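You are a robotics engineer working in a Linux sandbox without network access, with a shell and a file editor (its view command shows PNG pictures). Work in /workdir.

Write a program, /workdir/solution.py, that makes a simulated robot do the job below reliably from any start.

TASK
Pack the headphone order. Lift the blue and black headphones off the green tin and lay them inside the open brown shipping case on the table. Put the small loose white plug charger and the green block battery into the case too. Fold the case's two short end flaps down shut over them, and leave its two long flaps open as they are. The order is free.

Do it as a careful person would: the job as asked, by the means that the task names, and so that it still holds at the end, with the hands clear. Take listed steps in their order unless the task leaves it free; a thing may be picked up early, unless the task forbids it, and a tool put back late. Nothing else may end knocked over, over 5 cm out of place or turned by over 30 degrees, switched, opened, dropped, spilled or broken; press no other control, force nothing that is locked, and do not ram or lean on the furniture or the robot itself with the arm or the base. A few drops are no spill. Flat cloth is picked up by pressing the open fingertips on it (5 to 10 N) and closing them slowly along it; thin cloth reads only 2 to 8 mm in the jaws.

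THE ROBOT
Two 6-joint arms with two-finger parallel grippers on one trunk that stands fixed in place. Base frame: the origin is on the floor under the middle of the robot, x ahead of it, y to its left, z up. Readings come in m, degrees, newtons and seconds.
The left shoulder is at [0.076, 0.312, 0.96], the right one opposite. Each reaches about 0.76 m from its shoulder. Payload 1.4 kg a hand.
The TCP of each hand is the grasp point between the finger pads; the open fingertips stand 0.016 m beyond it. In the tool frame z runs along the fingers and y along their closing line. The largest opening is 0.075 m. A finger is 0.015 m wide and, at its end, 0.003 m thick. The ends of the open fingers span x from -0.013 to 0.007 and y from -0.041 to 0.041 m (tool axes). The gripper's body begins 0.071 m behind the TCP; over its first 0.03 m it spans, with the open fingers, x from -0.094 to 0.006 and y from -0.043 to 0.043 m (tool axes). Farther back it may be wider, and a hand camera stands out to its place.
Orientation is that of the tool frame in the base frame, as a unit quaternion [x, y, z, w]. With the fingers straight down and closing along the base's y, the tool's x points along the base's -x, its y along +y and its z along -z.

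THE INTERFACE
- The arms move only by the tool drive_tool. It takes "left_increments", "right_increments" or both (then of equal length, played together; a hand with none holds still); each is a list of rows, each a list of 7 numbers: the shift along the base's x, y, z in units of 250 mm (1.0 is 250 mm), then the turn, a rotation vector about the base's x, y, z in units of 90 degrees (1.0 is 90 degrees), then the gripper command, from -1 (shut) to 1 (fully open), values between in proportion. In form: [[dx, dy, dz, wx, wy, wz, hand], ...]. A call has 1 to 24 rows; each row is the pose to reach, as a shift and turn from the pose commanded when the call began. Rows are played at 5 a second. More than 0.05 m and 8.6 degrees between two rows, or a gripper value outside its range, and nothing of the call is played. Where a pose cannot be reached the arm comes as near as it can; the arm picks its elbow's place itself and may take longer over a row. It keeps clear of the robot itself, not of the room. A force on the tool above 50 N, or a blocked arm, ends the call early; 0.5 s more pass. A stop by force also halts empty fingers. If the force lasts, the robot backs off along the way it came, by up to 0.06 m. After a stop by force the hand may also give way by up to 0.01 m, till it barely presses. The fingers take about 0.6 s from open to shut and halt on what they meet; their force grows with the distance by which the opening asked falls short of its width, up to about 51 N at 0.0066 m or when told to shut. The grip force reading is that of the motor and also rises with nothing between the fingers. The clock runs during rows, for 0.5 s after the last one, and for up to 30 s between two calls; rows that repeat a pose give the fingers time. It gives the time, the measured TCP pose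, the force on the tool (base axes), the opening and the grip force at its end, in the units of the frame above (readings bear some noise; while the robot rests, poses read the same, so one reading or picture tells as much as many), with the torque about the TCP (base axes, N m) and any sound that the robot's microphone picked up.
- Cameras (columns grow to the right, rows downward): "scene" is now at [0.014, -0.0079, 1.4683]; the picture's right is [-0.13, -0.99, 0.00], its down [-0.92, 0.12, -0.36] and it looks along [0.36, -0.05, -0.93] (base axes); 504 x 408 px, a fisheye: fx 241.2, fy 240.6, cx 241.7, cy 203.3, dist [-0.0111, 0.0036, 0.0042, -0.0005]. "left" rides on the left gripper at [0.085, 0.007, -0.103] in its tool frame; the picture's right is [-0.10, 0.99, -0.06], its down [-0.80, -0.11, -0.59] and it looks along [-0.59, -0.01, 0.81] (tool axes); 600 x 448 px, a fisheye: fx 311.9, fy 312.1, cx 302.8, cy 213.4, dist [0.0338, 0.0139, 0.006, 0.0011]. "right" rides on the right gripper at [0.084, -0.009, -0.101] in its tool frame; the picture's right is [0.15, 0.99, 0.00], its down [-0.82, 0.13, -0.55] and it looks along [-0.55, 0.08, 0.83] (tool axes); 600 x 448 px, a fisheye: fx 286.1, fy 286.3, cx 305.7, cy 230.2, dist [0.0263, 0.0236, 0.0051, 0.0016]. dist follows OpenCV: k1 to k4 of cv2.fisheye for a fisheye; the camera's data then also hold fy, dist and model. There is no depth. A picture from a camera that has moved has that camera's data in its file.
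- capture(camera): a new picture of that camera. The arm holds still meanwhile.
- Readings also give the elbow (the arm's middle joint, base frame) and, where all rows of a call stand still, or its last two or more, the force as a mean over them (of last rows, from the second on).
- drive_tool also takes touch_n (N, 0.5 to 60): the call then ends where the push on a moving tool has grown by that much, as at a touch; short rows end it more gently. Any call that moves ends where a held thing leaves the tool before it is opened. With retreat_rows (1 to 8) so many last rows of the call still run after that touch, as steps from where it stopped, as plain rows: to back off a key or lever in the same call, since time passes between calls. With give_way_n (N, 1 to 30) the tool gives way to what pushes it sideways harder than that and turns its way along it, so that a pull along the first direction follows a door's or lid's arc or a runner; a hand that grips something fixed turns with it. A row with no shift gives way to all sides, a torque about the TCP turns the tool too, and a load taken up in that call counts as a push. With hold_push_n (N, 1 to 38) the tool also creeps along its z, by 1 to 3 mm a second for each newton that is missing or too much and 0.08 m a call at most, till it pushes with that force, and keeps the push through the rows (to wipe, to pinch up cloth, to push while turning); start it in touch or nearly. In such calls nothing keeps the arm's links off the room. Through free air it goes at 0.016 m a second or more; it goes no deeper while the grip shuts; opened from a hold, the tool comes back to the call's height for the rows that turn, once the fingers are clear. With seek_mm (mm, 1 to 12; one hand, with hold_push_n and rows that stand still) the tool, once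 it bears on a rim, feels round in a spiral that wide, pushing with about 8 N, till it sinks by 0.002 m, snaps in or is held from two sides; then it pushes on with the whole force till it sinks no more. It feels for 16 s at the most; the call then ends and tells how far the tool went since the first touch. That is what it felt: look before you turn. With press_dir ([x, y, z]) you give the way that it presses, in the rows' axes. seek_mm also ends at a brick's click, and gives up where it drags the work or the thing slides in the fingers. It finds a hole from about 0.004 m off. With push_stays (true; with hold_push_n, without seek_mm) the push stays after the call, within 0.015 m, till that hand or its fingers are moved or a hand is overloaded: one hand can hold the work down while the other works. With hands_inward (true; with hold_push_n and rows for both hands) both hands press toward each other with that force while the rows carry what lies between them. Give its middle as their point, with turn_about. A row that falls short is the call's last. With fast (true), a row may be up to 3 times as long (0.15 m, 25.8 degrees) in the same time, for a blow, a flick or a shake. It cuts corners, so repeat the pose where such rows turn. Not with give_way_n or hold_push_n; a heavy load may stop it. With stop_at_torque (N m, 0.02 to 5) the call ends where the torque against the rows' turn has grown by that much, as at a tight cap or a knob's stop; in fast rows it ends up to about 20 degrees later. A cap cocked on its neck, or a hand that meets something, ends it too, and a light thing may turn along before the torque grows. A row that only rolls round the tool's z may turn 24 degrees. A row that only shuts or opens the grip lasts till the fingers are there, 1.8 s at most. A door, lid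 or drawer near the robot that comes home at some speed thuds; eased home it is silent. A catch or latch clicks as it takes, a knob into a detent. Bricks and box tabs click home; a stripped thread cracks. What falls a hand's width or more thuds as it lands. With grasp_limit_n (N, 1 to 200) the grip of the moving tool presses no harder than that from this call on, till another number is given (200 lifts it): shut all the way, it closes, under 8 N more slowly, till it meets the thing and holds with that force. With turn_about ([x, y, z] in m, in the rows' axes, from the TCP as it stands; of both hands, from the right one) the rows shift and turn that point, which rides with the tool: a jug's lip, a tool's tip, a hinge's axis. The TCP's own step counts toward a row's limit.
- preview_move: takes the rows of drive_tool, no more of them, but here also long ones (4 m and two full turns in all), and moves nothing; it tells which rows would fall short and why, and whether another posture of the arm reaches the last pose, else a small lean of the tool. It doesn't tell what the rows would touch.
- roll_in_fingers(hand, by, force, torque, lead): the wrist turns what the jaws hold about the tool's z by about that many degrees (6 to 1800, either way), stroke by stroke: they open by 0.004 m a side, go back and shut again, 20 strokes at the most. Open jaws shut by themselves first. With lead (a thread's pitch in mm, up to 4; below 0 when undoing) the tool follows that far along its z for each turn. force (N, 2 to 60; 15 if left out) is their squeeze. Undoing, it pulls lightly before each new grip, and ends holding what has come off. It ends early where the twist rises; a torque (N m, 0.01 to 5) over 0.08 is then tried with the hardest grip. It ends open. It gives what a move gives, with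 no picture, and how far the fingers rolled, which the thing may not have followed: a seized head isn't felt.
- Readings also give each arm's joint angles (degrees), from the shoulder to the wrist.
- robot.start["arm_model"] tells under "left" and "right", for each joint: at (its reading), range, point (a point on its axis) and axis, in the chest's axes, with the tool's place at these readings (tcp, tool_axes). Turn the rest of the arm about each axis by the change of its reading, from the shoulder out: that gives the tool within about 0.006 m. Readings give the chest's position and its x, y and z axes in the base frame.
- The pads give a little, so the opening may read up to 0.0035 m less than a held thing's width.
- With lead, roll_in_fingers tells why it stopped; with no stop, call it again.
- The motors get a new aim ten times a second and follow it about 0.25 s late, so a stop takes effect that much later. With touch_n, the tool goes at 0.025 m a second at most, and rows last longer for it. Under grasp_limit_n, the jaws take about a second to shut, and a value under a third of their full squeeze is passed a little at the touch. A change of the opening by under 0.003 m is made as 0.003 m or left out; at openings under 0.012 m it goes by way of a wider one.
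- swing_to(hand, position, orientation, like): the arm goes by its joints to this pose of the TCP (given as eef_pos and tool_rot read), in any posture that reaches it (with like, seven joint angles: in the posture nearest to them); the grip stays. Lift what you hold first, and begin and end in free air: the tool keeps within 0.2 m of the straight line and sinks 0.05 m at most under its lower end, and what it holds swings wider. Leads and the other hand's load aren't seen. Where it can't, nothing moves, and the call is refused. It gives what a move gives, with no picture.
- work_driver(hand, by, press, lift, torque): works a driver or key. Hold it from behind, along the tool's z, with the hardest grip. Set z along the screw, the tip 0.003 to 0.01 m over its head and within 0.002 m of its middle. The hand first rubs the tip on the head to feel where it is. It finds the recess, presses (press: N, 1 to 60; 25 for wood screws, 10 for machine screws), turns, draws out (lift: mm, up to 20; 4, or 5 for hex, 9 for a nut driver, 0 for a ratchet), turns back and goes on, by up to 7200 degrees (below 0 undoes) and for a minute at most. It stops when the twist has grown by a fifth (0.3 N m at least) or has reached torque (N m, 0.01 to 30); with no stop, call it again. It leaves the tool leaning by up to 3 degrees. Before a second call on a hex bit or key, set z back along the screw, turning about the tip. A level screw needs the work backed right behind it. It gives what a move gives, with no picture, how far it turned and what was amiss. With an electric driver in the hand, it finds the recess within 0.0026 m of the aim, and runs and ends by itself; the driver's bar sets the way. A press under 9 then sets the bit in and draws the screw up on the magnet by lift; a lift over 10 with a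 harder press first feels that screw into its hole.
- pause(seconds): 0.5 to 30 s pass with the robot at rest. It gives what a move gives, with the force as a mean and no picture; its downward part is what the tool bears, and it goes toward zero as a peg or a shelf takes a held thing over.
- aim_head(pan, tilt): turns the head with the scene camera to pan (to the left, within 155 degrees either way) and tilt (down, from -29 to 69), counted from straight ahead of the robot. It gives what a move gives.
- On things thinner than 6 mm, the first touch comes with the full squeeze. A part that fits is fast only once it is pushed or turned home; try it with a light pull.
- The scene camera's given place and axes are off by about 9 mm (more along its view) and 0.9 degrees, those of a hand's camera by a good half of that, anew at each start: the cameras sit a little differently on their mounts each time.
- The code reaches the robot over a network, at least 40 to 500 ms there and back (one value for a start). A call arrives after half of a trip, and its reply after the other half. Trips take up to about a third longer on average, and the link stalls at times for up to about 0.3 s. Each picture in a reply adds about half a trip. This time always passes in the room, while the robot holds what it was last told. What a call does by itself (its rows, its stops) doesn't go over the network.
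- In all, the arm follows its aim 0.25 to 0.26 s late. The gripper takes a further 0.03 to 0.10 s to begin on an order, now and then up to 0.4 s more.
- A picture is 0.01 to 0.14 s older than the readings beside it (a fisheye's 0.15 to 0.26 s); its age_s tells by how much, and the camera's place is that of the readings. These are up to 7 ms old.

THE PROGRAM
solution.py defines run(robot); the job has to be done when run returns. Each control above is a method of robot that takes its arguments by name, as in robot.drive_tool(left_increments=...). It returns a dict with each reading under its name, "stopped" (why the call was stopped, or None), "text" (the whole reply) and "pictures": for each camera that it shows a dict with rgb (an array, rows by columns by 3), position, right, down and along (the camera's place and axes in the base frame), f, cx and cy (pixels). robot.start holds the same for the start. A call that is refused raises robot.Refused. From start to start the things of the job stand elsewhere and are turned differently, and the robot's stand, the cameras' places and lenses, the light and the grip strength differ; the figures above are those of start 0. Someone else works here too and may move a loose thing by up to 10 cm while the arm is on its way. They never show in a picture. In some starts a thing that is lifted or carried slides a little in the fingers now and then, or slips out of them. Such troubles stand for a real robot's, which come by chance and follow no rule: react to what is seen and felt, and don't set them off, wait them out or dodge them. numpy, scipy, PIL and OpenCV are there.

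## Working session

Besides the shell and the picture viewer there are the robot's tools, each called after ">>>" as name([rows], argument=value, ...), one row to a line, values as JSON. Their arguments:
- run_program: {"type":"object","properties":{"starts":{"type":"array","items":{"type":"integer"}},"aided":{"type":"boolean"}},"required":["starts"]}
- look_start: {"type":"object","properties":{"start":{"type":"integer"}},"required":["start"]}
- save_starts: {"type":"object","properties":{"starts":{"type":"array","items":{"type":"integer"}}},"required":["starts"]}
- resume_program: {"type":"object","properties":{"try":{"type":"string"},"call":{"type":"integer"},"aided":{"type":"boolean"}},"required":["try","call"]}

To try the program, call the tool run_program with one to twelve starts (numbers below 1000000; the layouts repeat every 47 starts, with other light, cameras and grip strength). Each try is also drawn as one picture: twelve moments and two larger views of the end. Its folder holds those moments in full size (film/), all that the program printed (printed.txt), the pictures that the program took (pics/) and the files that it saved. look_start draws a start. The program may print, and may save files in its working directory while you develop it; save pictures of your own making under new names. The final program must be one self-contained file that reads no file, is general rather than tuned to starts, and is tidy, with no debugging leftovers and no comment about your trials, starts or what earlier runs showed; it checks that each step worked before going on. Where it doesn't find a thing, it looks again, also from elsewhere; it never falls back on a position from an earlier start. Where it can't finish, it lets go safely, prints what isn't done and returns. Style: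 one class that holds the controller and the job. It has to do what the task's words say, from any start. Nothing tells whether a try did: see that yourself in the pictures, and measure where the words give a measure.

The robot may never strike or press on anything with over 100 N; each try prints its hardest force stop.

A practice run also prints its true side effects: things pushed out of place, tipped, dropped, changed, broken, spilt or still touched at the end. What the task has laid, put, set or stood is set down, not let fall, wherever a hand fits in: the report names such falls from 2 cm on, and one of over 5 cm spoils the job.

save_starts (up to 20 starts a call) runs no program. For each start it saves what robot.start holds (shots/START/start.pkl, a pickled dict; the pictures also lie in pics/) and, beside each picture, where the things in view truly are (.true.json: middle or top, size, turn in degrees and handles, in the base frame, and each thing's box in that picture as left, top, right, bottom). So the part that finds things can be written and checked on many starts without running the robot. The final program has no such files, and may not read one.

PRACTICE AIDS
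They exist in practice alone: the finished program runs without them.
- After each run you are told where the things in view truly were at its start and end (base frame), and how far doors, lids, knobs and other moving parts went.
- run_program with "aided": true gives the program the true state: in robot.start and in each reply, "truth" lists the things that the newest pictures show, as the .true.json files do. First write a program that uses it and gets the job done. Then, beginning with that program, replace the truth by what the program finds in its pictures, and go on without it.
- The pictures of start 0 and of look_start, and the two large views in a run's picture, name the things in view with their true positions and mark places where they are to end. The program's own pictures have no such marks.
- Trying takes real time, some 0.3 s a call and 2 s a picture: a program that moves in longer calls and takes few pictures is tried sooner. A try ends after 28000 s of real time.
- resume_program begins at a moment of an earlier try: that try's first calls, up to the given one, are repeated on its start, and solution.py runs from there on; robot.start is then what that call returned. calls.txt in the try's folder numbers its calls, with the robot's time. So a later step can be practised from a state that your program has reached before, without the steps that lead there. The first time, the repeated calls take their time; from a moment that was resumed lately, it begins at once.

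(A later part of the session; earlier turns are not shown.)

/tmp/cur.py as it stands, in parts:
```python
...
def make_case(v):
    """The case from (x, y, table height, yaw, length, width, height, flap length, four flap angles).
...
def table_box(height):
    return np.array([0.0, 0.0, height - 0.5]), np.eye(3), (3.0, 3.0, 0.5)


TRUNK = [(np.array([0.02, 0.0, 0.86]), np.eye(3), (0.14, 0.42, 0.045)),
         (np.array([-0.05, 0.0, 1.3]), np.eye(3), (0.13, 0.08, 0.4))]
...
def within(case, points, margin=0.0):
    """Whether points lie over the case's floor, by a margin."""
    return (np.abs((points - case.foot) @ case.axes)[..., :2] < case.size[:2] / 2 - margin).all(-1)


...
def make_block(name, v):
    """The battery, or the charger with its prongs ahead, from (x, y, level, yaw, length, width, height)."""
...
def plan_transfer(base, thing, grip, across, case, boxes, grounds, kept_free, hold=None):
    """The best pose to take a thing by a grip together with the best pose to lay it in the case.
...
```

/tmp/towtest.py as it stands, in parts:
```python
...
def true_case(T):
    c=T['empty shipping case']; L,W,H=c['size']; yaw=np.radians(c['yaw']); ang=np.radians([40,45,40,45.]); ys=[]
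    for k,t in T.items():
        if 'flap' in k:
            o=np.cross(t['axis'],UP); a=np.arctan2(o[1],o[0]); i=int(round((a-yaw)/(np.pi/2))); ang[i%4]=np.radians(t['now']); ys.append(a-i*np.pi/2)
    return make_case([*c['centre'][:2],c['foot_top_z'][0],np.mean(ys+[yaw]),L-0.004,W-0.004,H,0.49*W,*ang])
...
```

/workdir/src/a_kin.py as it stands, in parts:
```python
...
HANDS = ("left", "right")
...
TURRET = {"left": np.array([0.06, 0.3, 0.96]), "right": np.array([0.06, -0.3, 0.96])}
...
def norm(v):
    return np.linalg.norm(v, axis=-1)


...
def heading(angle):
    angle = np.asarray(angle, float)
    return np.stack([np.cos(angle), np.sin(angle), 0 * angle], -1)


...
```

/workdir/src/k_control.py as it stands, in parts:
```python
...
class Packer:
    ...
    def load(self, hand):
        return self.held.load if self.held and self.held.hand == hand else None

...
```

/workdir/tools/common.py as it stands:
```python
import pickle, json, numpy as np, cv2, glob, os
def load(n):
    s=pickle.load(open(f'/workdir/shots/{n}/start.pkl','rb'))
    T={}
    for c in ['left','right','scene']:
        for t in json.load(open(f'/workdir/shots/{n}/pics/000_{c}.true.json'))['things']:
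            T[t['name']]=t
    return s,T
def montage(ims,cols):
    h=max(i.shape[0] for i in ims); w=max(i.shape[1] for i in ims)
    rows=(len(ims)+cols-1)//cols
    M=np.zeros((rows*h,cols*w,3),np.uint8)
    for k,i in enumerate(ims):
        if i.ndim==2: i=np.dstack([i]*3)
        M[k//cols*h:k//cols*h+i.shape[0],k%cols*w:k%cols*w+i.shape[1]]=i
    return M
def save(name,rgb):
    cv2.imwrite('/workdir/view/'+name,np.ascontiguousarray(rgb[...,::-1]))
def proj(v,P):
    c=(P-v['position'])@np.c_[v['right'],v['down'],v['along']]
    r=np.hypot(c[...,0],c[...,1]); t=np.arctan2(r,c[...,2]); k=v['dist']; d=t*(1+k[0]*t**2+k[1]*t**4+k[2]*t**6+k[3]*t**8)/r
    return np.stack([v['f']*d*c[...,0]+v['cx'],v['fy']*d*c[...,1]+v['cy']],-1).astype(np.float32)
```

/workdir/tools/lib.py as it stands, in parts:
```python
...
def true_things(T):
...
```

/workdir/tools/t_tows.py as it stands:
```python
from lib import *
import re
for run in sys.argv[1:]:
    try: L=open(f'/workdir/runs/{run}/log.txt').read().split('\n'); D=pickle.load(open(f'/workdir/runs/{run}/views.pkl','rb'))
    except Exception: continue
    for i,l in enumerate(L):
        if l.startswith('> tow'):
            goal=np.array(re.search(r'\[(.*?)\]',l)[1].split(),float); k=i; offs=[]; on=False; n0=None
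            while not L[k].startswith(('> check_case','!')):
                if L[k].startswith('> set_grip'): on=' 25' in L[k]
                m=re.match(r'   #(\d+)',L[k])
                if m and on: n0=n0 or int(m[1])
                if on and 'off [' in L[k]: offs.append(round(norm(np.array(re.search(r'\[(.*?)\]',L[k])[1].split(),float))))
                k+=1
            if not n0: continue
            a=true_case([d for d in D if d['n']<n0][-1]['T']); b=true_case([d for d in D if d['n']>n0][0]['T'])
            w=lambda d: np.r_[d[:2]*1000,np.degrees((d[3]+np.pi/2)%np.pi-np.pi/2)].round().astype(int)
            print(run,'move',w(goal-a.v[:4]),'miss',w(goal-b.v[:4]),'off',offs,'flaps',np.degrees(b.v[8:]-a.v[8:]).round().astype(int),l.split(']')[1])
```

```bash
cd /workdir/tools; cat > t_mv3.py <<'E'
from lib import *
rng=np.random.default_rng(0); N=0; bad=[]
for n in range(47):
    try: s,T=load(n); case=true_case(T); th=true_things(T); c=th['charger']
    except Exception as e: print(n,'skip'); continue
    flat=make_case(np.r_[case.v[:6],np.zeros(6)])
    for k in range(8):
        v=c.v.copy(); v[:3]+=heading(k*np.pi/4+rng.random())*rng.uniform(0.05,0.1); v[3]+=rng.uniform(-.3,.3); t=make_block('charger',v); N+=1
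        d=min(norm((t.middle-TURRET[h])[:2]) for h in HANDS)
        if d<0.52: continue
        best=np.inf
        for g in t.grips[::-1]:
            for h in HANDS:
                for a in (0,np.pi):
                    if best>8 and norm(t.middle-TURRET[h])<0.82: best=min(best,plan_transfer(TURRET[h],t,g,g.across+a,flat,TRUNK,[table_box(case.table-0.005)],[]).cost)
        if best>8: bad.append((n,round(d,3),round(case.table,2),round(best,1)))
print(N,bad)
E
time python t_mv3.py
```

```text
5 skip
8 skip
13 skip
15 skip
43 skip
336 [(9, 0.724, 0.82, 19.6), (9, 0.712, 0.82, 11.6), (40, 0.698, 0.79, 11.7), (40, 0.706, 0.79, 13.0), (40, 0.714, 0.79, 22.2), (46, 0.776, 0.81, inf), (46, 0.742, 0.81, 29.0), (46, 0.742, 0.81, 27.6), (46, 0.758, 0.81, inf)]
real	0m12.120s
user	0m10.700s
sys	0m0.663s
```

>>> run_program(starts=[95,97,99,101,103,105], aided=true)

```text
start 95: the program ran to its end; ended at 506 s after 242 calls; force stops 0; side effects: none; picture: runs/043_start95/film.png
truly, at the start (base frame, m): headphones middle [0.572, 0.305, 0.906], turned -105.0 degrees; case top [0.562, -0.044, 0.822], turned -105.0 degrees; plug charger middle [0.367, -0.266, 0.83], turned -99.0 degrees; empty shipping case middle [0.562, -0.044, 0.872], turned -105.0 degrees; block battery middle [0.47, -0.359, 0.842], turned 21.0 degrees; empty shipping case right flap middle [0.511, -0.236, 0.962], turned to 54.5 degrees (shut -90.0, open 60.0); empty shipping case left flap middle [0.611, 0.137, 0.975], turned to 37.8 degrees (shut -90.0, open 60.0); biscuit tin lid middle [0.572, 0.305, 0.864], turned -105.0 degrees; biscuit tin middle [0.572, 0.305, 0.842], turned -105.0 degrees; empty shipping case front flap middle [0.405, -0.002, 0.974], turned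 to 45.0 degrees (shut -90.0, open 60.0)
truly, at the end (base frame, m): headphones middle [0.57, -0.081, 0.858], turned 168.0 degrees; case top [0.556, -0.036, 0.822], turned -104.0 degrees; plug charger middle [0.567, 0.056, 0.836], turned -103.0 degrees; empty shipping case middle [0.556, -0.036, 0.872], turned -104.0 degrees; block battery middle [0.575, -0.013, 0.848], turned 48.0 degrees; empty shipping case right flap middle [0.534, -0.123, 0.927], turned to -90.0 degrees (shut -90.0, open 60.0); empty shipping case left flap middle [0.578, 0.051, 0.927], turned to -90.0 degrees (shut -90.0, open 60.0)
truly, parts that move: empty shipping case right flap turns from -90 (shut) to 60 (open) degrees: 54.5 at the start, -90 to 54.5 on the way, -90 at the end; empty shipping case left flap turns from -90 (shut) to 60 (open) degrees: 37.8 at the start, -90 to 38 on the way, -90 at the end; empty shipping case front flap turns from -90 (shut) to 60 (open) degrees: 45 at the start, 45 to 45.6 on the way, 45.6 at the end; empty shipping case back flap turns from -90 (shut) to 60 (open) degrees: 45 at the start, 45 to 45.4 on the way, 45.4 at the end; music player minus button slides from 0 (shut) to 1 (open) mm: -0 at the start, -0 to -0 on the way, -0 at the end; music player plus button slides from 0 (shut) to 1 (open) mm: -0 at the start, -0 to -0 on the way, -0 at the end; music player play button slides from 0 (shut) to 1 (open) mm: -0 at the start, -0 to -0 on the way, -0 at the end
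The order is packed and the end flaps are shut.

start 97: the program ran to its end; ended at 407 s after 180 calls; force stops 0; side effects: none; picture: runs/043_start97/film.png
truly, at the start (base frame, m): headphones middle [0.511, 0.427, 0.89], turned -73.0 degrees; case top [0.428, 0.074, 0.802], turned 102.0 degrees; plug charger middle [0.448, -0.187, 0.809], turned -147.0 degrees; empty shipping case middle [0.428, 0.074, 0.854], turned 102.0 degrees; block battery middle [0.319, -0.146, 0.821], turned -169.0 degrees; empty shipping case right flap middle [0.389, 0.252, 0.972], turned to 22.7 degrees (shut -90.0, open 60.0); empty shipping case left flap middle [0.468, -0.114, 0.966], turned to 32.6 degrees (shut -90.0, open 60.0); biscuit tin lid middle [0.51, 0.427, 0.846], turned -73.0 degrees; biscuit tin middle [0.51, 0.427, 0.823], turned -73.0 degrees; empty shipping case back flap middle [0.26, 0.037, 0.962], turned to 45.2 degrees (shut -90.0, open 60.0); empty shipping case front flap middle [0.595, 0.11, 0.962], turned to 45.1 degrees (shut -90.0, open 60.0); music player minus button middle [0.557, 0.716, 0.812], slid to -0.0 (shut 0.0, open 0.001)
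truly, at the end (base frame, m): headphones middle [0.448, 0.054, 0.84], turned -108.0 degrees; case top [0.428, 0.074, 0.802], turned 102.0 degrees; plug charger middle [0.471, 0.048, 0.815], turned -136.0 degrees; empty shipping case middle [0.428, 0.074, 0.854], turned 102.0 degrees; block battery middle [0.349, 0.136, 0.828], turned -130.0 degrees; empty shipping case right flap middle [0.408, 0.166, 0.913], turned to -90.0 degrees (shut -90.0, open 60.0); empty shipping case left flap middle [0.448, -0.019, 0.913], turned to -90.0 degrees (shut -90.0, open 60.0)
truly, parts that move: empty shipping case right flap turns from -90 (shut) to 60 (open) degrees: 22.7 at the start, -90 to 22.9 on the way, -90 at the end; empty shipping case left flap turns from -90 (shut) to 60 (open) degrees: 32.6 at the start, -90 to 32.7 on the way, -90 at the end; empty shipping case back flap turns from -90 (shut) to 60 (open) degrees: 45.2 at the start, 45.2 to 45.6 on the way, 45.6 at the end; empty shipping case front flap turns from -90 (shut) to 60 (open) degrees: 45.1 at the start, 45.1 to 45.5 on the way, 45.5 at the end; music player minus button slides from 0 (shut) to 1 (open) mm: -0 at the start, -0 to -0 on the way, -0 at the end; music player play button slides from 0 (shut) to 1 (open) mm: -0 at the start, -0 to -0 on the way, -0 at the end
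The order is packed and the end flaps are shut.

start 99: the program ran to its end; ended at 464 s after 233 calls; force stops 0; side effects: none; picture: runs/043_start99/film.png
truly, at the start (base frame, m): headphones middle [0.614, 0.122, 0.907], turned -82.0 degrees; case top [0.584, -0.188, 0.817], turned -164.0 degrees; empty shipping case middle [0.584, -0.188, 0.87], turned -164.0 degrees; block battery middle [0.488, -0.621, 0.837], turned 141.0 degrees; empty shipping case right flap middle [0.377, -0.246, 0.969], turned to 53.7 degrees (shut -90.0, open 60.0); empty shipping case left flap middle [0.775, -0.135, 0.985], turned to 33.5 degrees (shut -90.0, open 60.0); empty shipping case front flap middle [0.537, -0.019, 0.981], turned to 45.0 degrees (shut -90.0, open 60.0); empty shipping case back flap middle [0.631, -0.358, 0.981], turned to 45.1 degrees (shut -90.0, open 60.0); music player minus button middle [0.647, 0.381, 0.827], slid to -0.0 (shut 0.0, open 0.002); biscuit tin lid middle [0.613, 0.122, 0.862], turned -82.0 degrees; biscuit tin middle [0.613, 0.122, 0.838], turned -82.0 degrees; music player middle [0.658, 0.417, 0.818], turned 6.0 degrees; pine board middle [0.414, 0.619, 0.821], turned -84.0 degrees; audio lead middle [0.693, 0.565, 0.817]; audio lead speaker plug middle [0.8, 0.263, 0.851], turned -159.0 degrees; black speaker middle [0.814, 0.227, 0.838], turned -69.0 degrees
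truly, at the end (base frame, m): headphones middle [0.633, -0.151, 0.856], turned -22.0 degrees; case top [0.587, -0.18, 0.817], turned -163.0 degrees; empty shipping case middle [0.587, -0.18, 0.87], turned -163.0 degrees; empty shipping case right flap middle [0.494, -0.208, 0.931], turned to -90.0 degrees (shut -90.0, open 60.0); empty shipping case left flap middle [0.68, -0.151, 0.931], turned to -90.0 degrees (shut -90.0, open 60.0)
truly, parts that move: empty shipping case right flap turns from -90 (shut) to 60 (open) degrees: 53.7 at the start, -90 to 53.9 on the way, -90 at the end; empty shipping case left flap turns from -90 (shut) to 60 (open) degrees: 33.5 at the start, -90 to 33.8 on the way, -90 at the end; empty shipping case front flap turns from -90 (shut) to 60 (open) degrees: 45 at the start, 45 to 45.6 on the way, 45.6 at the end; empty shipping case back flap turns from -90 (shut) to 60 (open) degrees: 45.1 at the start, 45.1 to 46.2 on the way, 46.2 at the end; music player minus button slides from 0 (shut) to 2 (open) mm: -0 at the start, -0 to -0 on the way, -0 at the end; black speaker power switch slides from 0 (shut) to 4 (open) mm: 4.3 at the start, 4.3 to 4.3 on the way, 4.3 at the end; black speaker card slot slides from 0 (shut) to 0 (open) mm: 0 at the start, 0 to 0 on the way, 0 at the end; music player play button slides from 0 (shut) to 2 (open) mm: -0 at the start, -0 to -0 on the way, -0 at the end
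The order is packed and the end flaps are shut.

start 101: the program ran to its end; ended at 510 s after 236 calls; force stops 0; side effects: none; picture: runs/043_start101/film.png
truly, at the start (base frame, m): headphones middle [0.752, 0.097, 0.792], turned -124.0 degrees; case top [0.518, -0.048, 0.716], turned 142.0 degrees; plug charger middle [0.382, -0.262, 0.722], turned -5.0 degrees; empty shipping case middle [0.518, -0.048, 0.761], turned 142.0 degrees; block battery middle [0.293, -0.204, 0.733], turned -55.0 degrees; empty shipping case right flap middle [0.386, 0.055, 0.858], turned to 33.5 degrees (shut -90.0, open 60.0); empty shipping case left flap middle [0.662, -0.162, 0.84], turned to 58.9 degrees (shut -90.0, open 60.0); empty shipping case back flap middle [0.426, -0.165, 0.854], turned to 45.1 degrees (shut -90.0, open 60.0); empty shipping case front flap middle [0.61, 0.068, 0.854], turned to 45.1 degrees (shut -90.0, open 60.0)
truly, at the end (base frame, m): headphones middle [0.541, -0.076, 0.749], turned -147.0 degrees; case top [0.521, -0.052, 0.716], turned 142.0 degrees; plug charger middle [0.463, -0.001, 0.727], turned 124.0 degrees; empty shipping case middle [0.521, -0.052, 0.761], turned 142.0 degrees; block battery middle [0.52, -0.063, 0.738], turned 130.0 degrees; empty shipping case right flap middle [0.456, -0.001, 0.812], turned to -90.0 degrees (shut -90.0, open 60.0); empty shipping case left flap middle [0.585, -0.103, 0.812], turned to -90.0 degrees (shut -90.0, open 60.0); speaker carton middle [0.365, -0.711, 0.939], turned -144.0 degrees; speaker carton middle [0.359, -0.788, 1.334], turned -132.0 degrees
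truly, parts that move: empty shipping case right flap turns from -90 (shut) to 60 (open) degrees: 33.5 at the start, -90 to 34.6 on the way, -90 at the end; empty shipping case left flap turns from -90 (shut) to 60 (open) degrees: 58.9 at the start, -90 to 59.1 on the way, -90 at the end; empty shipping case back flap turns from -90 (shut) to 60 (open) degrees: 45.1 at the start, 45.1 to 46.1 on the way, 46.1 at the end; empty shipping case front flap turns from -90 (shut) to 60 (open) degrees: 45.1 at the start, 45.1 to 46.2 on the way, 46.2 at the end; music player minus button slides from 0 (shut) to 1 (open) mm: -0 at the start, -0 to -0 on the way, -0 at the end; music player plus button slides from 0 (shut) to 1 (open) mm: -0 at the start, -0 to -0 on the way, -0 at the end; music player play button slides from 0 (shut) to 1 (open) mm: -0 at the start, -0 to -0 on the way, -0 at the end; spray bottle trigger turns from 0 (shut) to 20 (open) degrees: -0 at the start, -0 to -0 on the way, -0 at the end
The order is packed and the end flaps are shut.

start 103: the program ran to its end; ended at 539 s after 272 calls; force stops 0; side effects: none; picture: runs/043_start103/film.png
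truly, at the start (base frame, m): headphones middle [0.684, 0.596, 0.921], turned -83.0 degrees; case top [0.594, 0.246, 0.83], turned 175.0 degrees; plug charger middle [0.68, -0.107, 0.836], turned -163.0 degrees; empty shipping case middle [0.594, 0.246, 0.884], turned 175.0 degrees; block battery middle [0.43, -0.072, 0.85], turned -144.0 degrees; empty shipping case right flap middle [0.398, 0.265, 1.001], turned to 30.1 degrees (shut -90.0, open 60.0); empty shipping case left flap middle [0.81, 0.225, 0.982], turned to 55.0 degrees (shut -90.0, open 60.0); empty shipping case front flap middle [0.611, 0.422, 0.996], turned to 45.0 degrees (shut -90.0, open 60.0); empty shipping case back flap middle [0.577, 0.07, 0.996], turned to 45.0 degrees (shut -90.0, open 60.0)
truly, at the end (base frame, m): headphones middle [0.638, 0.206, 0.869], turned -150.0 degrees; plug charger middle [0.517, 0.297, 0.842], turned -111.0 degrees; empty shipping case middle [0.588, 0.231, 0.884], turned 172.0 degrees; block battery middle [0.586, 0.277, 0.856], turned -58.0 degrees; empty shipping case right flap middle [0.491, 0.245, 0.945], turned to -90.0 degrees (shut -90.0, open 60.0); empty shipping case left flap middle [0.685, 0.218, 0.945], turned to -90.0 degrees (shut -90.0, open 60.0)
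truly, parts that move: empty shipping case right flap turns from -90 (shut) to 60 (open) degrees: 30.1 at the start, -90 to 30.5 on the way, -90 at the end; empty shipping case left flap turns from -90 (shut) to 60 (open) degrees: 55 at the start, -90 to 60 on the way, -90 at the end; empty shipping case front flap turns from -90 (shut) to 60 (open) degrees: 45 at the start, 45 to 45.6 on the way, 45.6 at the end; empty shipping case back flap turns from -90 (shut) to 60 (open) degrees: 45 at the start, 45 to 46.6 on the way, 46.6 at the end
The order is packed and the end flaps are shut.

start 105: the program ran to its end; ended at 356 s after 183 calls; force stops 0; side effects: none; picture: runs/043_start105/film.png
truly, at the start (base frame, m): headphones middle [0.569, 0.278, 0.785], turned -111.0 degrees; case top [0.517, -0.03, 0.71], turned -173.0 degrees; plug charger middle [0.42, -0.283, 0.716], turned 6.0 degrees; empty shipping case middle [0.517, -0.03, 0.755], turned -173.0 degrees; block battery middle [0.346, -0.343, 0.728], turned -9.0 degrees; empty shipping case right flap middle [0.341, -0.051, 0.838], turned to 51.5 degrees (shut -90.0, open 60.0); empty shipping case left flap middle [0.664, -0.013, 0.857], turned to 15.0 degrees (shut -90.0, open 60.0); empty shipping case back flap middle [0.534, -0.175, 0.847], turned to 45.1 degrees (shut -90.0, open 60.0); empty shipping case front flap middle [0.5, 0.115, 0.847], turned to 45.0 degrees (shut -90.0, open 60.0); biscuit tin lid middle [0.568, 0.278, 0.748], turned -111.0 degrees; biscuit tin middle [0.568, 0.278, 0.728], turned -111.0 degrees
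truly, at the end (base frame, m): headphones middle [0.551, -0.023, 0.743], turned -42.0 degrees; case top [0.516, -0.031, 0.71], turned -173.0 degrees; plug charger middle [0.492, -0.095, 0.722], turned 67.0 degrees; empty shipping case middle [0.516, -0.031, 0.755], turned -173.0 degrees; block battery middle [0.552, -0.007, 0.733], turned -52.0 degrees; empty shipping case right flap middle [0.436, -0.04, 0.805], turned to -90.0 degrees (shut -90.0, open 60.0); empty shipping case left flap middle [0.597, -0.021, 0.805], turned to -90.0 degrees (shut -90.0, open 60.0)
truly, parts that move: empty shipping case right flap turns from -90 (shut) to 60 (open) degrees: 51.5 at the start, -90 to 51.7 on the way, -90 at the end; empty shipping case left flap turns from -90 (shut) to 60 (open) degrees: 15 at the start, -90 to 15 on the way, -90 at the end; empty shipping case back flap turns from -90 (shut) to 60 (open) degrees: 45.1 at the start, 45.1 to 45.7 on the way, 45.7 at the end; empty shipping case front flap turns from -90 (shut) to 60 (open) degrees: 45 at the start, 45 to 45.5 on the way, 45.5 at the end; sound meter hold button slides from 0 (shut) to 1 (open) mm: -0 at the start, -0 to -0 on the way, -0 at the end; sound meter power button slides from 0 (shut) to 1 (open) mm: -0 at the start, -0 to -0 on the way, -0 at the end; music player minus button slides from 0 (shut) to 1 (open) mm: -0 at the start, -0 to -0 on the way, -0 at the end; music player plus button slides from 0 (shut) to 1 (open) mm: -0 at the start, -0 to -0 on the way, -0 at the end
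The order is packed and the end flaps are shut.
```

```bash
cd /workdir/tools; cat > t_ok.py <<'E'
from lib import *
import re
for run in sorted(r for r in os.listdir('/workdir/runs') if r[:3] in sys.argv[1:]):
    D=pickle.load(open(f'/workdir/runs/{run}/views.pkl','rb')); J=pickle.load(open(f'/workdir/runs/{run}/joints.pkl','rb'))
    a=true_case(D[0]['T']); b=true_case(D[-1]['T']); ins=[]
    for k in ('plug charger','block battery','headphones'):
        last=D[-1]['T'][k]; d=[d for d in D if d['T'].get(k)==last][0]; ins.append(int(within(true_case(d['T']),np.array(last['centre']))))
    L=open(f'/workdir/runs/{run}/log.txt').read()
    print(run,'in',ins,'case mm',round(norm(a.foot-b.foot)*1000),'flaps',np.degrees(b.v[8:]).round().astype(int),'tows',L.count('\n> tow'),'strokes',L.count('\n> stroke'),'looks',L.count('\n> look_closely'),'Fmax',round(max(norm(j[6]) for j in J)),'takes',re.findall(r'> seize .*cost=([\d.]+?\.\d)',L),L.split('\n')[-2][:8])
E
python t_ok.py 040 042 043; python t_tows.py $(ls ../runs | grep -E "^04[023]_") | sed -E 's/off \[[^]]*\]//; s/ +/ /g' | awk '{print}' | sed -E 's/_start//' | paste - - | cut -c1-170
```

```text
040_start107 in [1, 1, 1] case mm 6 flaps [-90  46 -90  46] tows 2 strokes 2 looks 7 Fmax 16 takes ['0.2', '2.3', '2.7'] cpu 43.0
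040_start115 in [1, 1, 1] case mm 9 flaps [-90  46 -90  46] tows 3 strokes 2 looks 13 Fmax 18 takes ['0.1', '1.6', '0.3', '2.4'] cpu 65.2
040_start124 in [1, 1, 1] case mm 4 flaps [-90  47 -90  58] tows 3 strokes 3 looks 15 Fmax 20 takes ['0.2', '5.1', '0.1', '0.1', '0.3', '2.1'] cpu 120.
040_start138 in [1, 1, 1] case mm 12 flaps [-90  48 -90  46] tows 2 strokes 3 looks 9 Fmax 15 takes ['0.0', '4.2', '0.7'] cpu 50.4
040_start187 in [1, 1, 1] case mm 8 flaps [-90  47 -90  46] tows 3 strokes 2 looks 14 Fmax 17 takes ['4.2', '3.6', '0.1', '0.7'] cpu 75.4
040_start209 in [1, 1, 1] case mm 17 flaps [-90  46 -90  46] tows 3 strokes 3 looks 7 Fmax 17 takes ['0.2', '1.3', '0.7'] cpu 46.9
042_start124 in [1, 1, 1] case mm 11 flaps [-90  47 -90  47] tows 3 strokes 2 looks 9 Fmax 17 takes ['0.1', '2.5', '0.1', '1.3'] cpu 79.9
042_start138 in [1, 1, 1] case mm 13 flaps [-90  48 -90  46] tows 2 strokes 3 looks 13 Fmax 16 takes ['0.0', '3.5', '0.2', '0.8', '1.1'] cpu 61.0
042_start140 in [0, 1, 1] case mm 11 flaps [18 47 33 48] tows 4 strokes 0 looks 23 Fmax 16 takes ['1.1', '4.1', '0.7'] cpu 129.
042_start93 in [1, 1, 1] case mm 19 flaps [-90  49 -90  50] tows 5 strokes 2 looks 14 Fmax 18 takes ['1.1', '0.0', '4.2', '0.5', '0.6'] cpu 97.7
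043_start101 in [1, 1, 1] case mm 5 flaps [-90  46 -90  46] tows 2 strokes 3 looks 6 Fmax 16 takes ['0.0', '0.1', '3.2'] cpu 43.8
043_start103 in [1, 1, 1] case mm 16 flaps [-90  47 -90  46] tows 3 strokes 2 looks 8 Fmax 16 takes ['0.1', '1.5', '0.8'] cpu 66.7
043_start105 in [1, 1, 1] case mm 1 flaps [-90  46 -90  46] tows 0 strokes 3 looks 6 Fmax 14 takes ['0.0', '0.5', '1.0'] cpu 31.9
043_start95 in [1, 1, 1] case mm 10 flaps [-90  45 -90  46] tows 2 strokes 2 looks 9 Fmax 16 takes ['0.0', '0.2', '1.0'] cpu 49.5
043_start97 in [1, 1, 1] case mm 0 flaps [-90  46 -90  46] tows 0 strokes 2 looks 7 Fmax 14 takes ['0.2', '0.3', '0.9'] cpu 34.0
043_start99 in [1, 1, 1] case mm 9 flaps [-90  46 -90  46] tows 2 strokes 2 looks 7 Fmax 18 takes ['0.0', '0.1', '2.5'] cpu 48.1
040107 move [-21 -20 -28] miss [-1 -6 -1] flaps [ 0 0 -1 0] 	040107 move [28 13 28] miss [ 3 -9 -1] flaps [0 0 0 0] 
040115 move [-142 108 -11] miss [-1 -7 -1] flaps [-15 0 0 0] 	040115 move [ 143 -112 10] miss [ 144 -112 10] flaps [5 0 0 0] 
040115 move [ 144 -112 10] miss [ 8 -5 -4] flaps [1 0 0 0] 	040124 move [-10 74 -6] miss [1 3 0] flaps [ 0 0 -5 0] 
040124 move [-47 14 -20] miss [4 7 0] flaps [0 0 0 0] 	040124 move [ 50 -101 24] miss [ 0 4 -1] flaps [ 0 0 -6 0] 
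040138 move [-23 10 -25] miss [ 3 -4 -1] flaps [0 2 0 0] 	040138 move [ 26 -16 23] miss [ 3 10 2] flaps [-1 0 0 0] 
040187 move [ 23 150 -2] miss [5 4 1] flaps [0 0 0 0] 	040187 move [ -21 -150 30] miss [ 2 -10 1] flaps [0 0 0 0] 
040187 move [ 8 -7 -28] miss [ 8 -7 -2] flaps [1 1 0 0] 	040209 move [-142 106 -11] miss [-2 -4 1] flaps [-16 0 0 0] 
040209 move [ 142 -109 12] miss [ 13 -19 -5] flaps [-1 0 0 0] 	040209 move [ 21 -31 -8] miss [ 15 -27 -6] flaps [-2 0 0 0] 
042124 move [-20 89 -8] miss [1 4 0] flaps [ 0 0 -5 0] 	042124 move [-38 -35 -20] miss [ 2 11 0] flaps [ 0 0 -1 0] 
042124 move [ 59 -37 29] miss [0 9 0] flaps [ 0 0 -4 0] 	042138 move [-23 10 -25] miss [ 0 -8 -2] flaps [0 2 0 0] 
042138 move [ 21 -22 22] miss [ 2 10 1] flaps [0 0 0 0] 	042140 move [-59 71 -25] miss [5 6 1] flaps [0 0 0 0] 
042140 move [64 91 12] miss [6 9 1] flaps [0 0 1 0] 	042140 move [ 8 -148 15] miss [ 12 -22 -3] flaps [3 1 0 2] 
042140 move [ 16 -35 -4] miss [ 16 -18 -4] flaps [-1 0 0 0] 	04293 move [-22 25 -28] miss [ 5 -19 -3] flaps [2 0 0 1] 
04293 move [ 29 105 18] miss [1 9 2] flaps [1 0 1 0] 	04293 move [ -1 -154 36] miss [ -4 -11 3] flaps [1 1 2 2] 
04293 move [ -2 2 -24] miss [ 17 -25 -5] flaps [0 1 0 0] 	04293 move [ 26 -38 -8] miss [ 24 -28 -7] flaps [-2 1 0 0] 
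043101 move [-95 14 -28] miss [7 7 1] flaps [1 0 0 0] 	043101 move [113 -11 34] miss [-3 4 0] flaps [ 0 0 -105 0] 2 -1.571
043103 move [ -98 -110 -2] miss [ 0 -9 -2] flaps [0 1 5 0] 	043103 move [ 43 16 -27] miss [ -1 -15 -2] flaps [-2 0 0 0] 
043103 move [56 67 25] miss [ 8 12 2] flaps [-1 0 0 0] 	04395 move [-97 19 2] miss [-5 2 1] flaps [1 0 0 0] 
04395 move [ 91 -17 -1] miss [ 5 -8 -1] flaps [2 0 0 0] 	04399 move [-30 -11 27] miss [4 0 1] flaps [-3 0 0 0] 
04399 move [ 37 11 -27] miss [ 3 -9 -1] flaps [-3 0 0 0] 	
```

>>> run_program(starts=[109,111,113,116,118,120], aided=true)

```text
start 109: the program ran to its end; ended at 386 s after 187 calls; force stops 0; side effects: none; picture: runs/044_start109/film.png
truly, at the start (base frame, m): headphones middle [0.54, 0.259, 0.795], turned -90.0 degrees; case top [0.495, -0.115, 0.721], turned 0.0 degrees; plug charger middle [0.491, -0.319, 0.726], turned -137.0 degrees; empty shipping case middle [0.495, -0.115, 0.765], turned 0.0 degrees; block battery middle [0.357, -0.278, 0.738], turned 144.0 degrees; empty shipping case right flap middle [0.65, -0.114, 0.863], turned to 24.0 degrees (shut -90.0, open 60.0); empty shipping case left flap middle [0.323, -0.116, 0.851], turned to 46.4 degrees (shut -90.0, open 60.0); empty shipping case front flap middle [0.496, -0.26, 0.856], turned to 45.1 degrees (shut -90.0, open 60.0); biscuit tin lid middle [0.54, 0.259, 0.758], turned -90.0 degrees; empty shipping case back flap middle [0.494, 0.029, 0.856], turned to 45.0 degrees (shut -90.0, open 60.0); biscuit tin middle [0.54, 0.259, 0.738], turned -90.0 degrees
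truly, at the end (base frame, m): headphones middle [0.512, -0.123, 0.753], turned 132.0 degrees; case top [0.495, -0.115, 0.721], turned 0.0 degrees; plug charger middle [0.536, -0.092, 0.731], turned -144.0 degrees; empty shipping case middle [0.495, -0.115, 0.765], turned 0.0 degrees; block battery middle [0.41, -0.064, 0.743], turned 139.0 degrees; empty shipping case right flap middle [0.575, -0.115, 0.814], turned to -90.0 degrees (shut -90.0, open 60.0); empty shipping case left flap middle [0.415, -0.116, 0.814], turned to -90.0 degrees (shut -90.0, open 60.0)
truly, parts that move: empty shipping case right flap turns from -90 (shut) to 60 (open) degrees: 24 at the start, -90 to 24.1 on the way, -90 at the end; empty shipping case left flap turns from -90 (shut) to 60 (open) degrees: 46.4 at the start, -90 to 46.7 on the way, -90 at the end; empty shipping case front flap turns from -90 (shut) to 60 (open) degrees: 45.1 at the start, 44.1 to 45.1 on the way, 44.7 at the end; empty shipping case back flap turns from -90 (shut) to 60 (open) degrees: 45 at the start, 45 to 45.5 on the way, 45.5 at the end; black speaker card slot slides from 0 (shut) to 0 (open) mm: 0 at the start, 0 to 0 on the way, 0 at the end; black speaker power switch slides from 0 (shut) to 4 (open) mm: 3.7 at the start, 3.7 to 3.7 on the way, 3.7 at the end; black speaker minus button slides from 0 (shut) to 1 (open) mm: -0 at the start, -0 to -0 on the way, -0 at the end; spray bottle trigger turns from 0 (shut) to 20 (open) degrees: -0 at the start, -0 to -0 on the way, -0 at the end
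The order is packed and the end flaps are shut.

start 111: the program ran to its end; ended at 381 s after 197 calls; force stops 0; side effects: none; picture: runs/044_start111/film.png
truly, at the start (base frame, m): headphones middle [0.709, 0.228, 0.795], turned -94.0 degrees; case top [0.566, -0.033, 0.716], turned 163.0 degrees; plug charger middle [0.463, -0.285, 0.721], turned 11.0 degrees; empty shipping case middle [0.566, -0.033, 0.763], turned 163.0 degrees; block battery middle [0.525, -0.284, 0.733], turned -53.0 degrees; empty shipping case right flap middle [0.389, 0.02, 0.854], turned to 48.0 degrees (shut -90.0, open 60.0); empty shipping case left flap middle [0.716, -0.078, 0.871], turned to 15.0 degrees (shut -90.0, open 60.0); empty shipping case back flap middle [0.522, -0.181, 0.86], turned to 45.2 degrees (shut -90.0, open 60.0); empty shipping case front flap middle [0.61, 0.115, 0.86], turned to 45.2 degrees (shut -90.0, open 60.0)
truly, at the end (base frame, m): headphones middle [0.604, -0.058, 0.75], turned -117.0 degrees; case top [0.568, -0.031, 0.716], turned 164.0 degrees; plug charger middle [0.567, -0.035, 0.727], turned 143.0 degrees; empty shipping case middle [0.568, -0.031, 0.763], turned 164.0 degrees; block battery middle [0.614, -0.071, 0.739], turned -95.0 degrees; empty shipping case right flap middle [0.486, -0.008, 0.815], turned to -90.0 degrees (shut -90.0, open 60.0); empty shipping case left flap middle [0.65, -0.055, 0.815], turned to -90.0 degrees (shut -90.0, open 60.0)
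truly, parts that move: empty shipping case right flap turns from -90 (shut) to 60 (open) degrees: 48 at the start, -90 to 48.3 on the way, -90 at the end; empty shipping case left flap turns from -90 (shut) to 60 (open) degrees: 15 at the start, -90 to 15.1 on the way, -90 at the end; empty shipping case back flap turns from -90 (shut) to 60 (open) degrees: 45.2 at the start, 45.2 to 45.8 on the way, 45.8 at the end; empty shipping case front flap turns from -90 (shut) to 60 (open) degrees: 45.2 at the start, 45.2 to 45.8 on the way, 45.8 at the end; music player play button slides from 0 (shut) to 1 (open) mm: -0 at the start, -0 to -0 on the way, -0 at the end; sound meter power button slides from 0 (shut) to 1 (open) mm: -0 at the start, -0 to -0 on the way, -0 at the end; music player minus button slides from 0 (shut) to 1 (open) mm: -0 at the start, -0 to -0 on the way, -0 at the end; music player plus button slides from 0 (shut) to 1 (open) mm: -0 at the start, -0 to -0 on the way, -0 at the end
The order is packed and the end flaps are shut.

start 113: the program ran to its end; ended at 393 s after 186 calls; force stops 0; side effects: none; picture: runs/044_start113/film.png
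truly, at the start (base frame, m): headphones middle [0.501, 0.418, 0.905], turned -78.0 degrees; case top [0.477, 0.062, 0.807], turned -97.0 degrees; plug charger middle [0.452, -0.251, 0.813], turned -174.0 degrees; empty shipping case middle [0.477, 0.062, 0.865], turned -97.0 degrees; block battery middle [0.374, -0.192, 0.826], turned -96.0 degrees; empty shipping case right flap middle [0.446, -0.169, 0.967], turned to 57.4 degrees (shut -90.0, open 60.0); empty shipping case left flap middle [0.506, 0.289, 0.974], turned to 51.2 degrees (shut -90.0, open 60.0); biscuit tin lid middle [0.5, 0.418, 0.856], turned -78.0 degrees; biscuit tin middle [0.5, 0.418, 0.83], turned -78.0 degrees; empty shipping case front flap middle [0.289, 0.087, 0.984], turned to 45.1 degrees (shut -90.0, open 60.0); music player minus button middle [0.551, 0.69, 0.817], slid to -0.0 (shut 0.0, open 0.001); music player plus button middle [0.58, 0.693, 0.817], slid to -0.0 (shut 0.0, open 0.001); music player play button middle [0.563, 0.712, 0.817], slid to -0.0 (shut 0.0, open 0.001); empty shipping case back flap middle [0.664, 0.038, 0.984], turned to 45.1 degrees (shut -90.0, open 60.0); music player middle [0.562, 0.726, 0.809], turned 6.0 degrees
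truly, at the end (base frame, m): headphones middle [0.48, 0.012, 0.85], turned -132.0 degrees; case top [0.477, 0.063, 0.807], turned -98.0 degrees; plug charger middle [0.417, 0.108, 0.82], turned -69.0 degrees; empty shipping case middle [0.477, 0.063, 0.865], turned -98.0 degrees; block battery middle [0.529, 0.024, 0.833], turned -166.0 degrees; empty shipping case right flap middle [0.464, -0.041, 0.93], turned to -90.0 degrees (shut -90.0, open 60.0); empty shipping case left flap middle [0.491, 0.166, 0.93], turned to -90.0 degrees (shut -90.0, open 60.0)
truly, parts that move: empty shipping case right flap turns from -90 (shut) to 60 (open) degrees: 57.4 at the start, -90 to 57.8 on the way, -90 at the end; empty shipping case left flap turns from -90 (shut) to 60 (open) degrees: 51.2 at the start, -90 to 51.2 on the way, -90 at the end; empty shipping case front flap turns from -90 (shut) to 60 (open) degrees: 45.1 at the start, 45.1 to 45.8 on the way, 45.8 at the end; music player minus button slides from 0 (shut) to 1 (open) mm: -0 at the start, -0 to -0 on the way, -0 at the end; music player plus button slides from 0 (shut) to 1 (open) mm: -0 at the start, -0 to -0 on the way, -0 at the end; music player play button slides from 0 (shut) to 1 (open) mm: -0 at the start, -0 to -0 on the way, -0 at the end; empty shipping case back flap turns from -90 (shut) to 60 (open) degrees: 45.1 at the start, 45.1 to 45.7 on the way, 45.7 at the end
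The order is packed and the end flaps are shut.

start 116: the program ran to its end; ended at 398 s after 190 calls; force stops 0; side effects: none; picture: runs/044_start116/film.png
truly, at the start (base frame, m): headphones middle [0.547, 0.35, 0.816], turned -98.0 degrees; case top [0.576, -0.003, 0.74], turned 101.0 degrees; plug charger middle [0.594, -0.235, 0.745], turned 116.0 degrees; empty shipping case middle [0.576, -0.003, 0.785], turned 101.0 degrees; block battery middle [0.392, -0.164, 0.758], turned -32.0 degrees; empty shipping case right flap middle [0.545, 0.148, 0.887], turned to 18.7 degrees (shut -90.0, open 60.0); empty shipping case left flap middle [0.605, -0.151, 0.889], turned to 15.0 degrees (shut -90.0, open 60.0); empty shipping case back flap middle [0.431, -0.032, 0.878], turned to 45.1 degrees (shut -90.0, open 60.0); biscuit tin lid middle [0.547, 0.35, 0.778], turned -98.0 degrees; biscuit tin middle [0.547, 0.35, 0.758], turned -98.0 degrees; music player middle [0.622, 0.652, 0.742], turned 1.0 degrees; pine board middle [0.42, 0.851, 0.744], turned -89.0 degrees; black speaker middle [0.747, 0.47, 0.76], turned -74.0 degrees; audio lead middle [0.654, 0.782, 0.741]
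truly, at the end (base frame, m): headphones middle [0.571, -0.022, 0.773], turned 132.0 degrees; case top [0.576, -0.003, 0.74], turned 101.0 degrees; plug charger middle [0.571, -0.02, 0.751], turned -66.0 degrees; empty shipping case middle [0.576, -0.003, 0.785], turned 101.0 degrees; block battery middle [0.623, 0.034, 0.764], turned -23.0 degrees; empty shipping case right flap middle [0.56, 0.077, 0.836], turned to -90.0 degrees (shut -90.0, open 60.0); empty shipping case left flap middle [0.592, -0.083, 0.836], turned to -90.0 degrees (shut -90.0, open 60.0)
truly, parts that move: empty shipping case right flap turns from -90 (shut) to 60 (open) degrees: 18.7 at the start, -90 to 18.8 on the way, -90 at the end; empty shipping case left flap turns from -90 (shut) to 60 (open) degrees: 15 at the start, -90 to 15 on the way, -90 at the end; empty shipping case back flap turns from -90 (shut) to 60 (open) degrees: 45.1 at the start, 45.1 to 45.5 on the way, 45.5 at the end; empty shipping case front flap turns from -90 (shut) to 60 (open) degrees: 45.1 at the start, 45.1 to 45.5 on the way, 45.5 at the end; music player minus button slides from 0 (shut) to 1 (open) mm: -0 at the start, -0 to -0 on the way, -0 at the end; music player plus button slides from 0 (shut) to 1 (open) mm: -0 at the start, -0 to -0 on the way, -0 at the end; music player play button slides from 0 (shut) to 1 (open) mm: -0 at the start, -0 to -0 on the way, -0 at the end; black speaker card slot slides from 0 (shut) to 0 (open) mm: 0 at the start, 0 to 0 on the way, 0 at the end
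The order is packed and the end flaps are shut.

start 118: the program ran to its end; ended at 646 s after 287 calls; force stops 0; side effects: none; picture: runs/044_start118/film.png
truly, at the start (base frame, m): headphones middle [0.597, 0.22, 0.791], turned -90.0 degrees; case top [0.457, -0.085, 0.712], turned 85.0 degrees; plug charger middle [0.445, -0.38, 0.717], turned -134.0 degrees; empty shipping case middle [0.457, -0.085, 0.758], turned 85.0 degrees; block battery middle [0.39, -0.288, 0.729], turned -9.0 degrees; empty shipping case right flap middle [0.473, 0.101, 0.847], turned to 50.8 degrees (shut -90.0, open 60.0); empty shipping case left flap middle [0.442, -0.269, 0.848], turned to 49.1 degrees (shut -90.0, open 60.0); empty shipping case back flap middle [0.304, -0.072, 0.855], turned to 45.0 degrees (shut -90.0, open 60.0); empty shipping case front flap middle [0.611, -0.097, 0.855], turned to 45.0 degrees (shut -90.0, open 60.0); biscuit tin lid middle [0.597, 0.22, 0.751], turned -90.0 degrees; biscuit tin middle [0.597, 0.22, 0.73], turned -90.0 degrees
truly, at the end (base frame, m): headphones middle [0.458, -0.103, 0.746], turned 160.0 degrees; case top [0.486, -0.096, 0.712], turned 83.0 degrees; plug charger middle [0.508, -0.043, 0.722], turned -110.0 degrees; empty shipping case middle [0.486, -0.096, 0.758], turned 83.0 degrees; block battery middle [0.477, -0.105, 0.734], turned 115.0 degrees; empty shipping case right flap middle [0.496, -0.012, 0.811], turned to -90.0 degrees (shut -90.0, open 60.0); empty shipping case left flap middle [0.476, -0.18, 0.811], turned to -90.0 degrees (shut -90.0, open 60.0)
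truly, parts that move: empty shipping case right flap turns from -90 (shut) to 60 (open) degrees: 50.8 at the start, -90 to 51.1 on the way, -90 at the end; empty shipping case left flap turns from -90 (shut) to 60 (open) degrees: 49.1 at the start, -90 to 49.2 on the way, -90 at the end; empty shipping case back flap turns from -90 (shut) to 60 (open) degrees: 45 at the start, 45 to 45.5 on the way, 45.5 at the end; empty shipping case front flap turns from -90 (shut) to 60 (open) degrees: 45 at the start, 45 to 46 on the way, 46 at the end; music player play button slides from 0 (shut) to 1 (open) mm: -0 at the start, -0 to -0 on the way, -0 at the end; music player minus button slides from 0 (shut) to 1 (open) mm: -0 at the start, -0 to -0 on the way, -0 at the end; music player plus button slides from 0 (shut) to 1 (open) mm: -0 at the start, -0 to -0 on the way, -0 at the end; spray bottle trigger turns from 0 (shut) to 20 (open) degrees: -0 at the start, -0 to -0 on the way, -0 at the end
Setback: stopped in row 7 (right hand): the held thing left the tool; the commanded pose is now the measured one.
The order is packed and the end flaps are shut.

start 120: the program ran to its end; ended at 578 s after 252 calls; force stops 0; side effects: none; picture: runs/044_start120/film.png
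truly, at the start (base frame, m): headphones middle [0.595, 0.308, 0.81], turned -72.0 degrees; case top [0.574, -0.039, 0.731], turned 172.0 degrees; plug charger middle [0.533, -0.257, 0.738], turned 64.0 degrees; empty shipping case middle [0.574, -0.039, 0.778], turned 172.0 degrees; block battery middle [0.394, -0.154, 0.749], turned -53.0 degrees; empty shipping case right flap middle [0.413, -0.017, 0.882], turned to 23.1 degrees (shut -90.0, open 60.0); empty shipping case left flap middle [0.723, -0.06, 0.886], turned to 9.5 degrees (shut -90.0, open 60.0); empty shipping case back flap middle [0.553, -0.19, 0.874], turned to 45.0 degrees (shut -90.0, open 60.0); biscuit tin lid middle [0.595, 0.308, 0.77], turned -72.0 degrees; biscuit tin middle [0.595, 0.308, 0.75], turned -72.0 degrees; empty shipping case front flap middle [0.596, 0.112, 0.874], turned to 45.1 degrees (shut -90.0, open 60.0); music player play button middle [0.646, 0.584, 0.74], slid to -0.0 (shut 0.0, open 0.001); black speaker middle [0.765, 0.412, 0.751], turned -76.0 degrees; music player middle [0.647, 0.597, 0.733], turned -1.0 degrees
truly, at the end (base frame, m): headphones middle [0.592, -0.026, 0.765], turned -20.0 degrees; case top [0.573, -0.035, 0.731], turned 171.0 degrees; plug charger middle [0.571, -0.102, 0.743], turned -71.0 degrees; empty shipping case middle [0.573, -0.035, 0.778], turned 171.0 degrees; block battery middle [0.598, -0.012, 0.755], turned -58.0 degrees; empty shipping case right flap middle [0.489, -0.022, 0.83], turned to -90.0 degrees (shut -90.0, open 60.0); empty shipping case left flap middle [0.656, -0.048, 0.83], turned to -90.0 degrees (shut -90.0, open 60.0)
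truly, parts that move: empty shipping case right flap turns from -90 (shut) to 60 (open) degrees: 23.1 at the start, -90 to 24.8 on the way, -90 at the end; empty shipping case left flap turns from -90 (shut) to 60 (open) degrees: 9.5 at the start, -90 to 9.6 on the way, -90 at the end; empty shipping case back flap turns from -90 (shut) to 60 (open) degrees: 45 at the start, 45 to 45.6 on the way, 45.6 at the end; empty shipping case front flap turns from -90 (shut) to 60 (open) degrees: 45.1 at the start, 45.1 to 46.2 on the way, 46.2 at the end; music player play button slides from 0 (shut) to 1 (open) mm: -0 at the start, -0 to -0 on the way, -0 at the end; music player minus button slides from 0 (shut) to 1 (open) mm: -0 at the start, -0 to -0 on the way, -0 at the end; music player plus button slides from 0 (shut) to 1 (open) mm: -0 at the start, -0 to -0 on the way, -0 at the end; sound meter hold button slides from 0 (shut) to 1 (open) mm: -0 at the start, -0 to -0 on the way, -0 at the end
The order is packed and the end flaps are shut.
```

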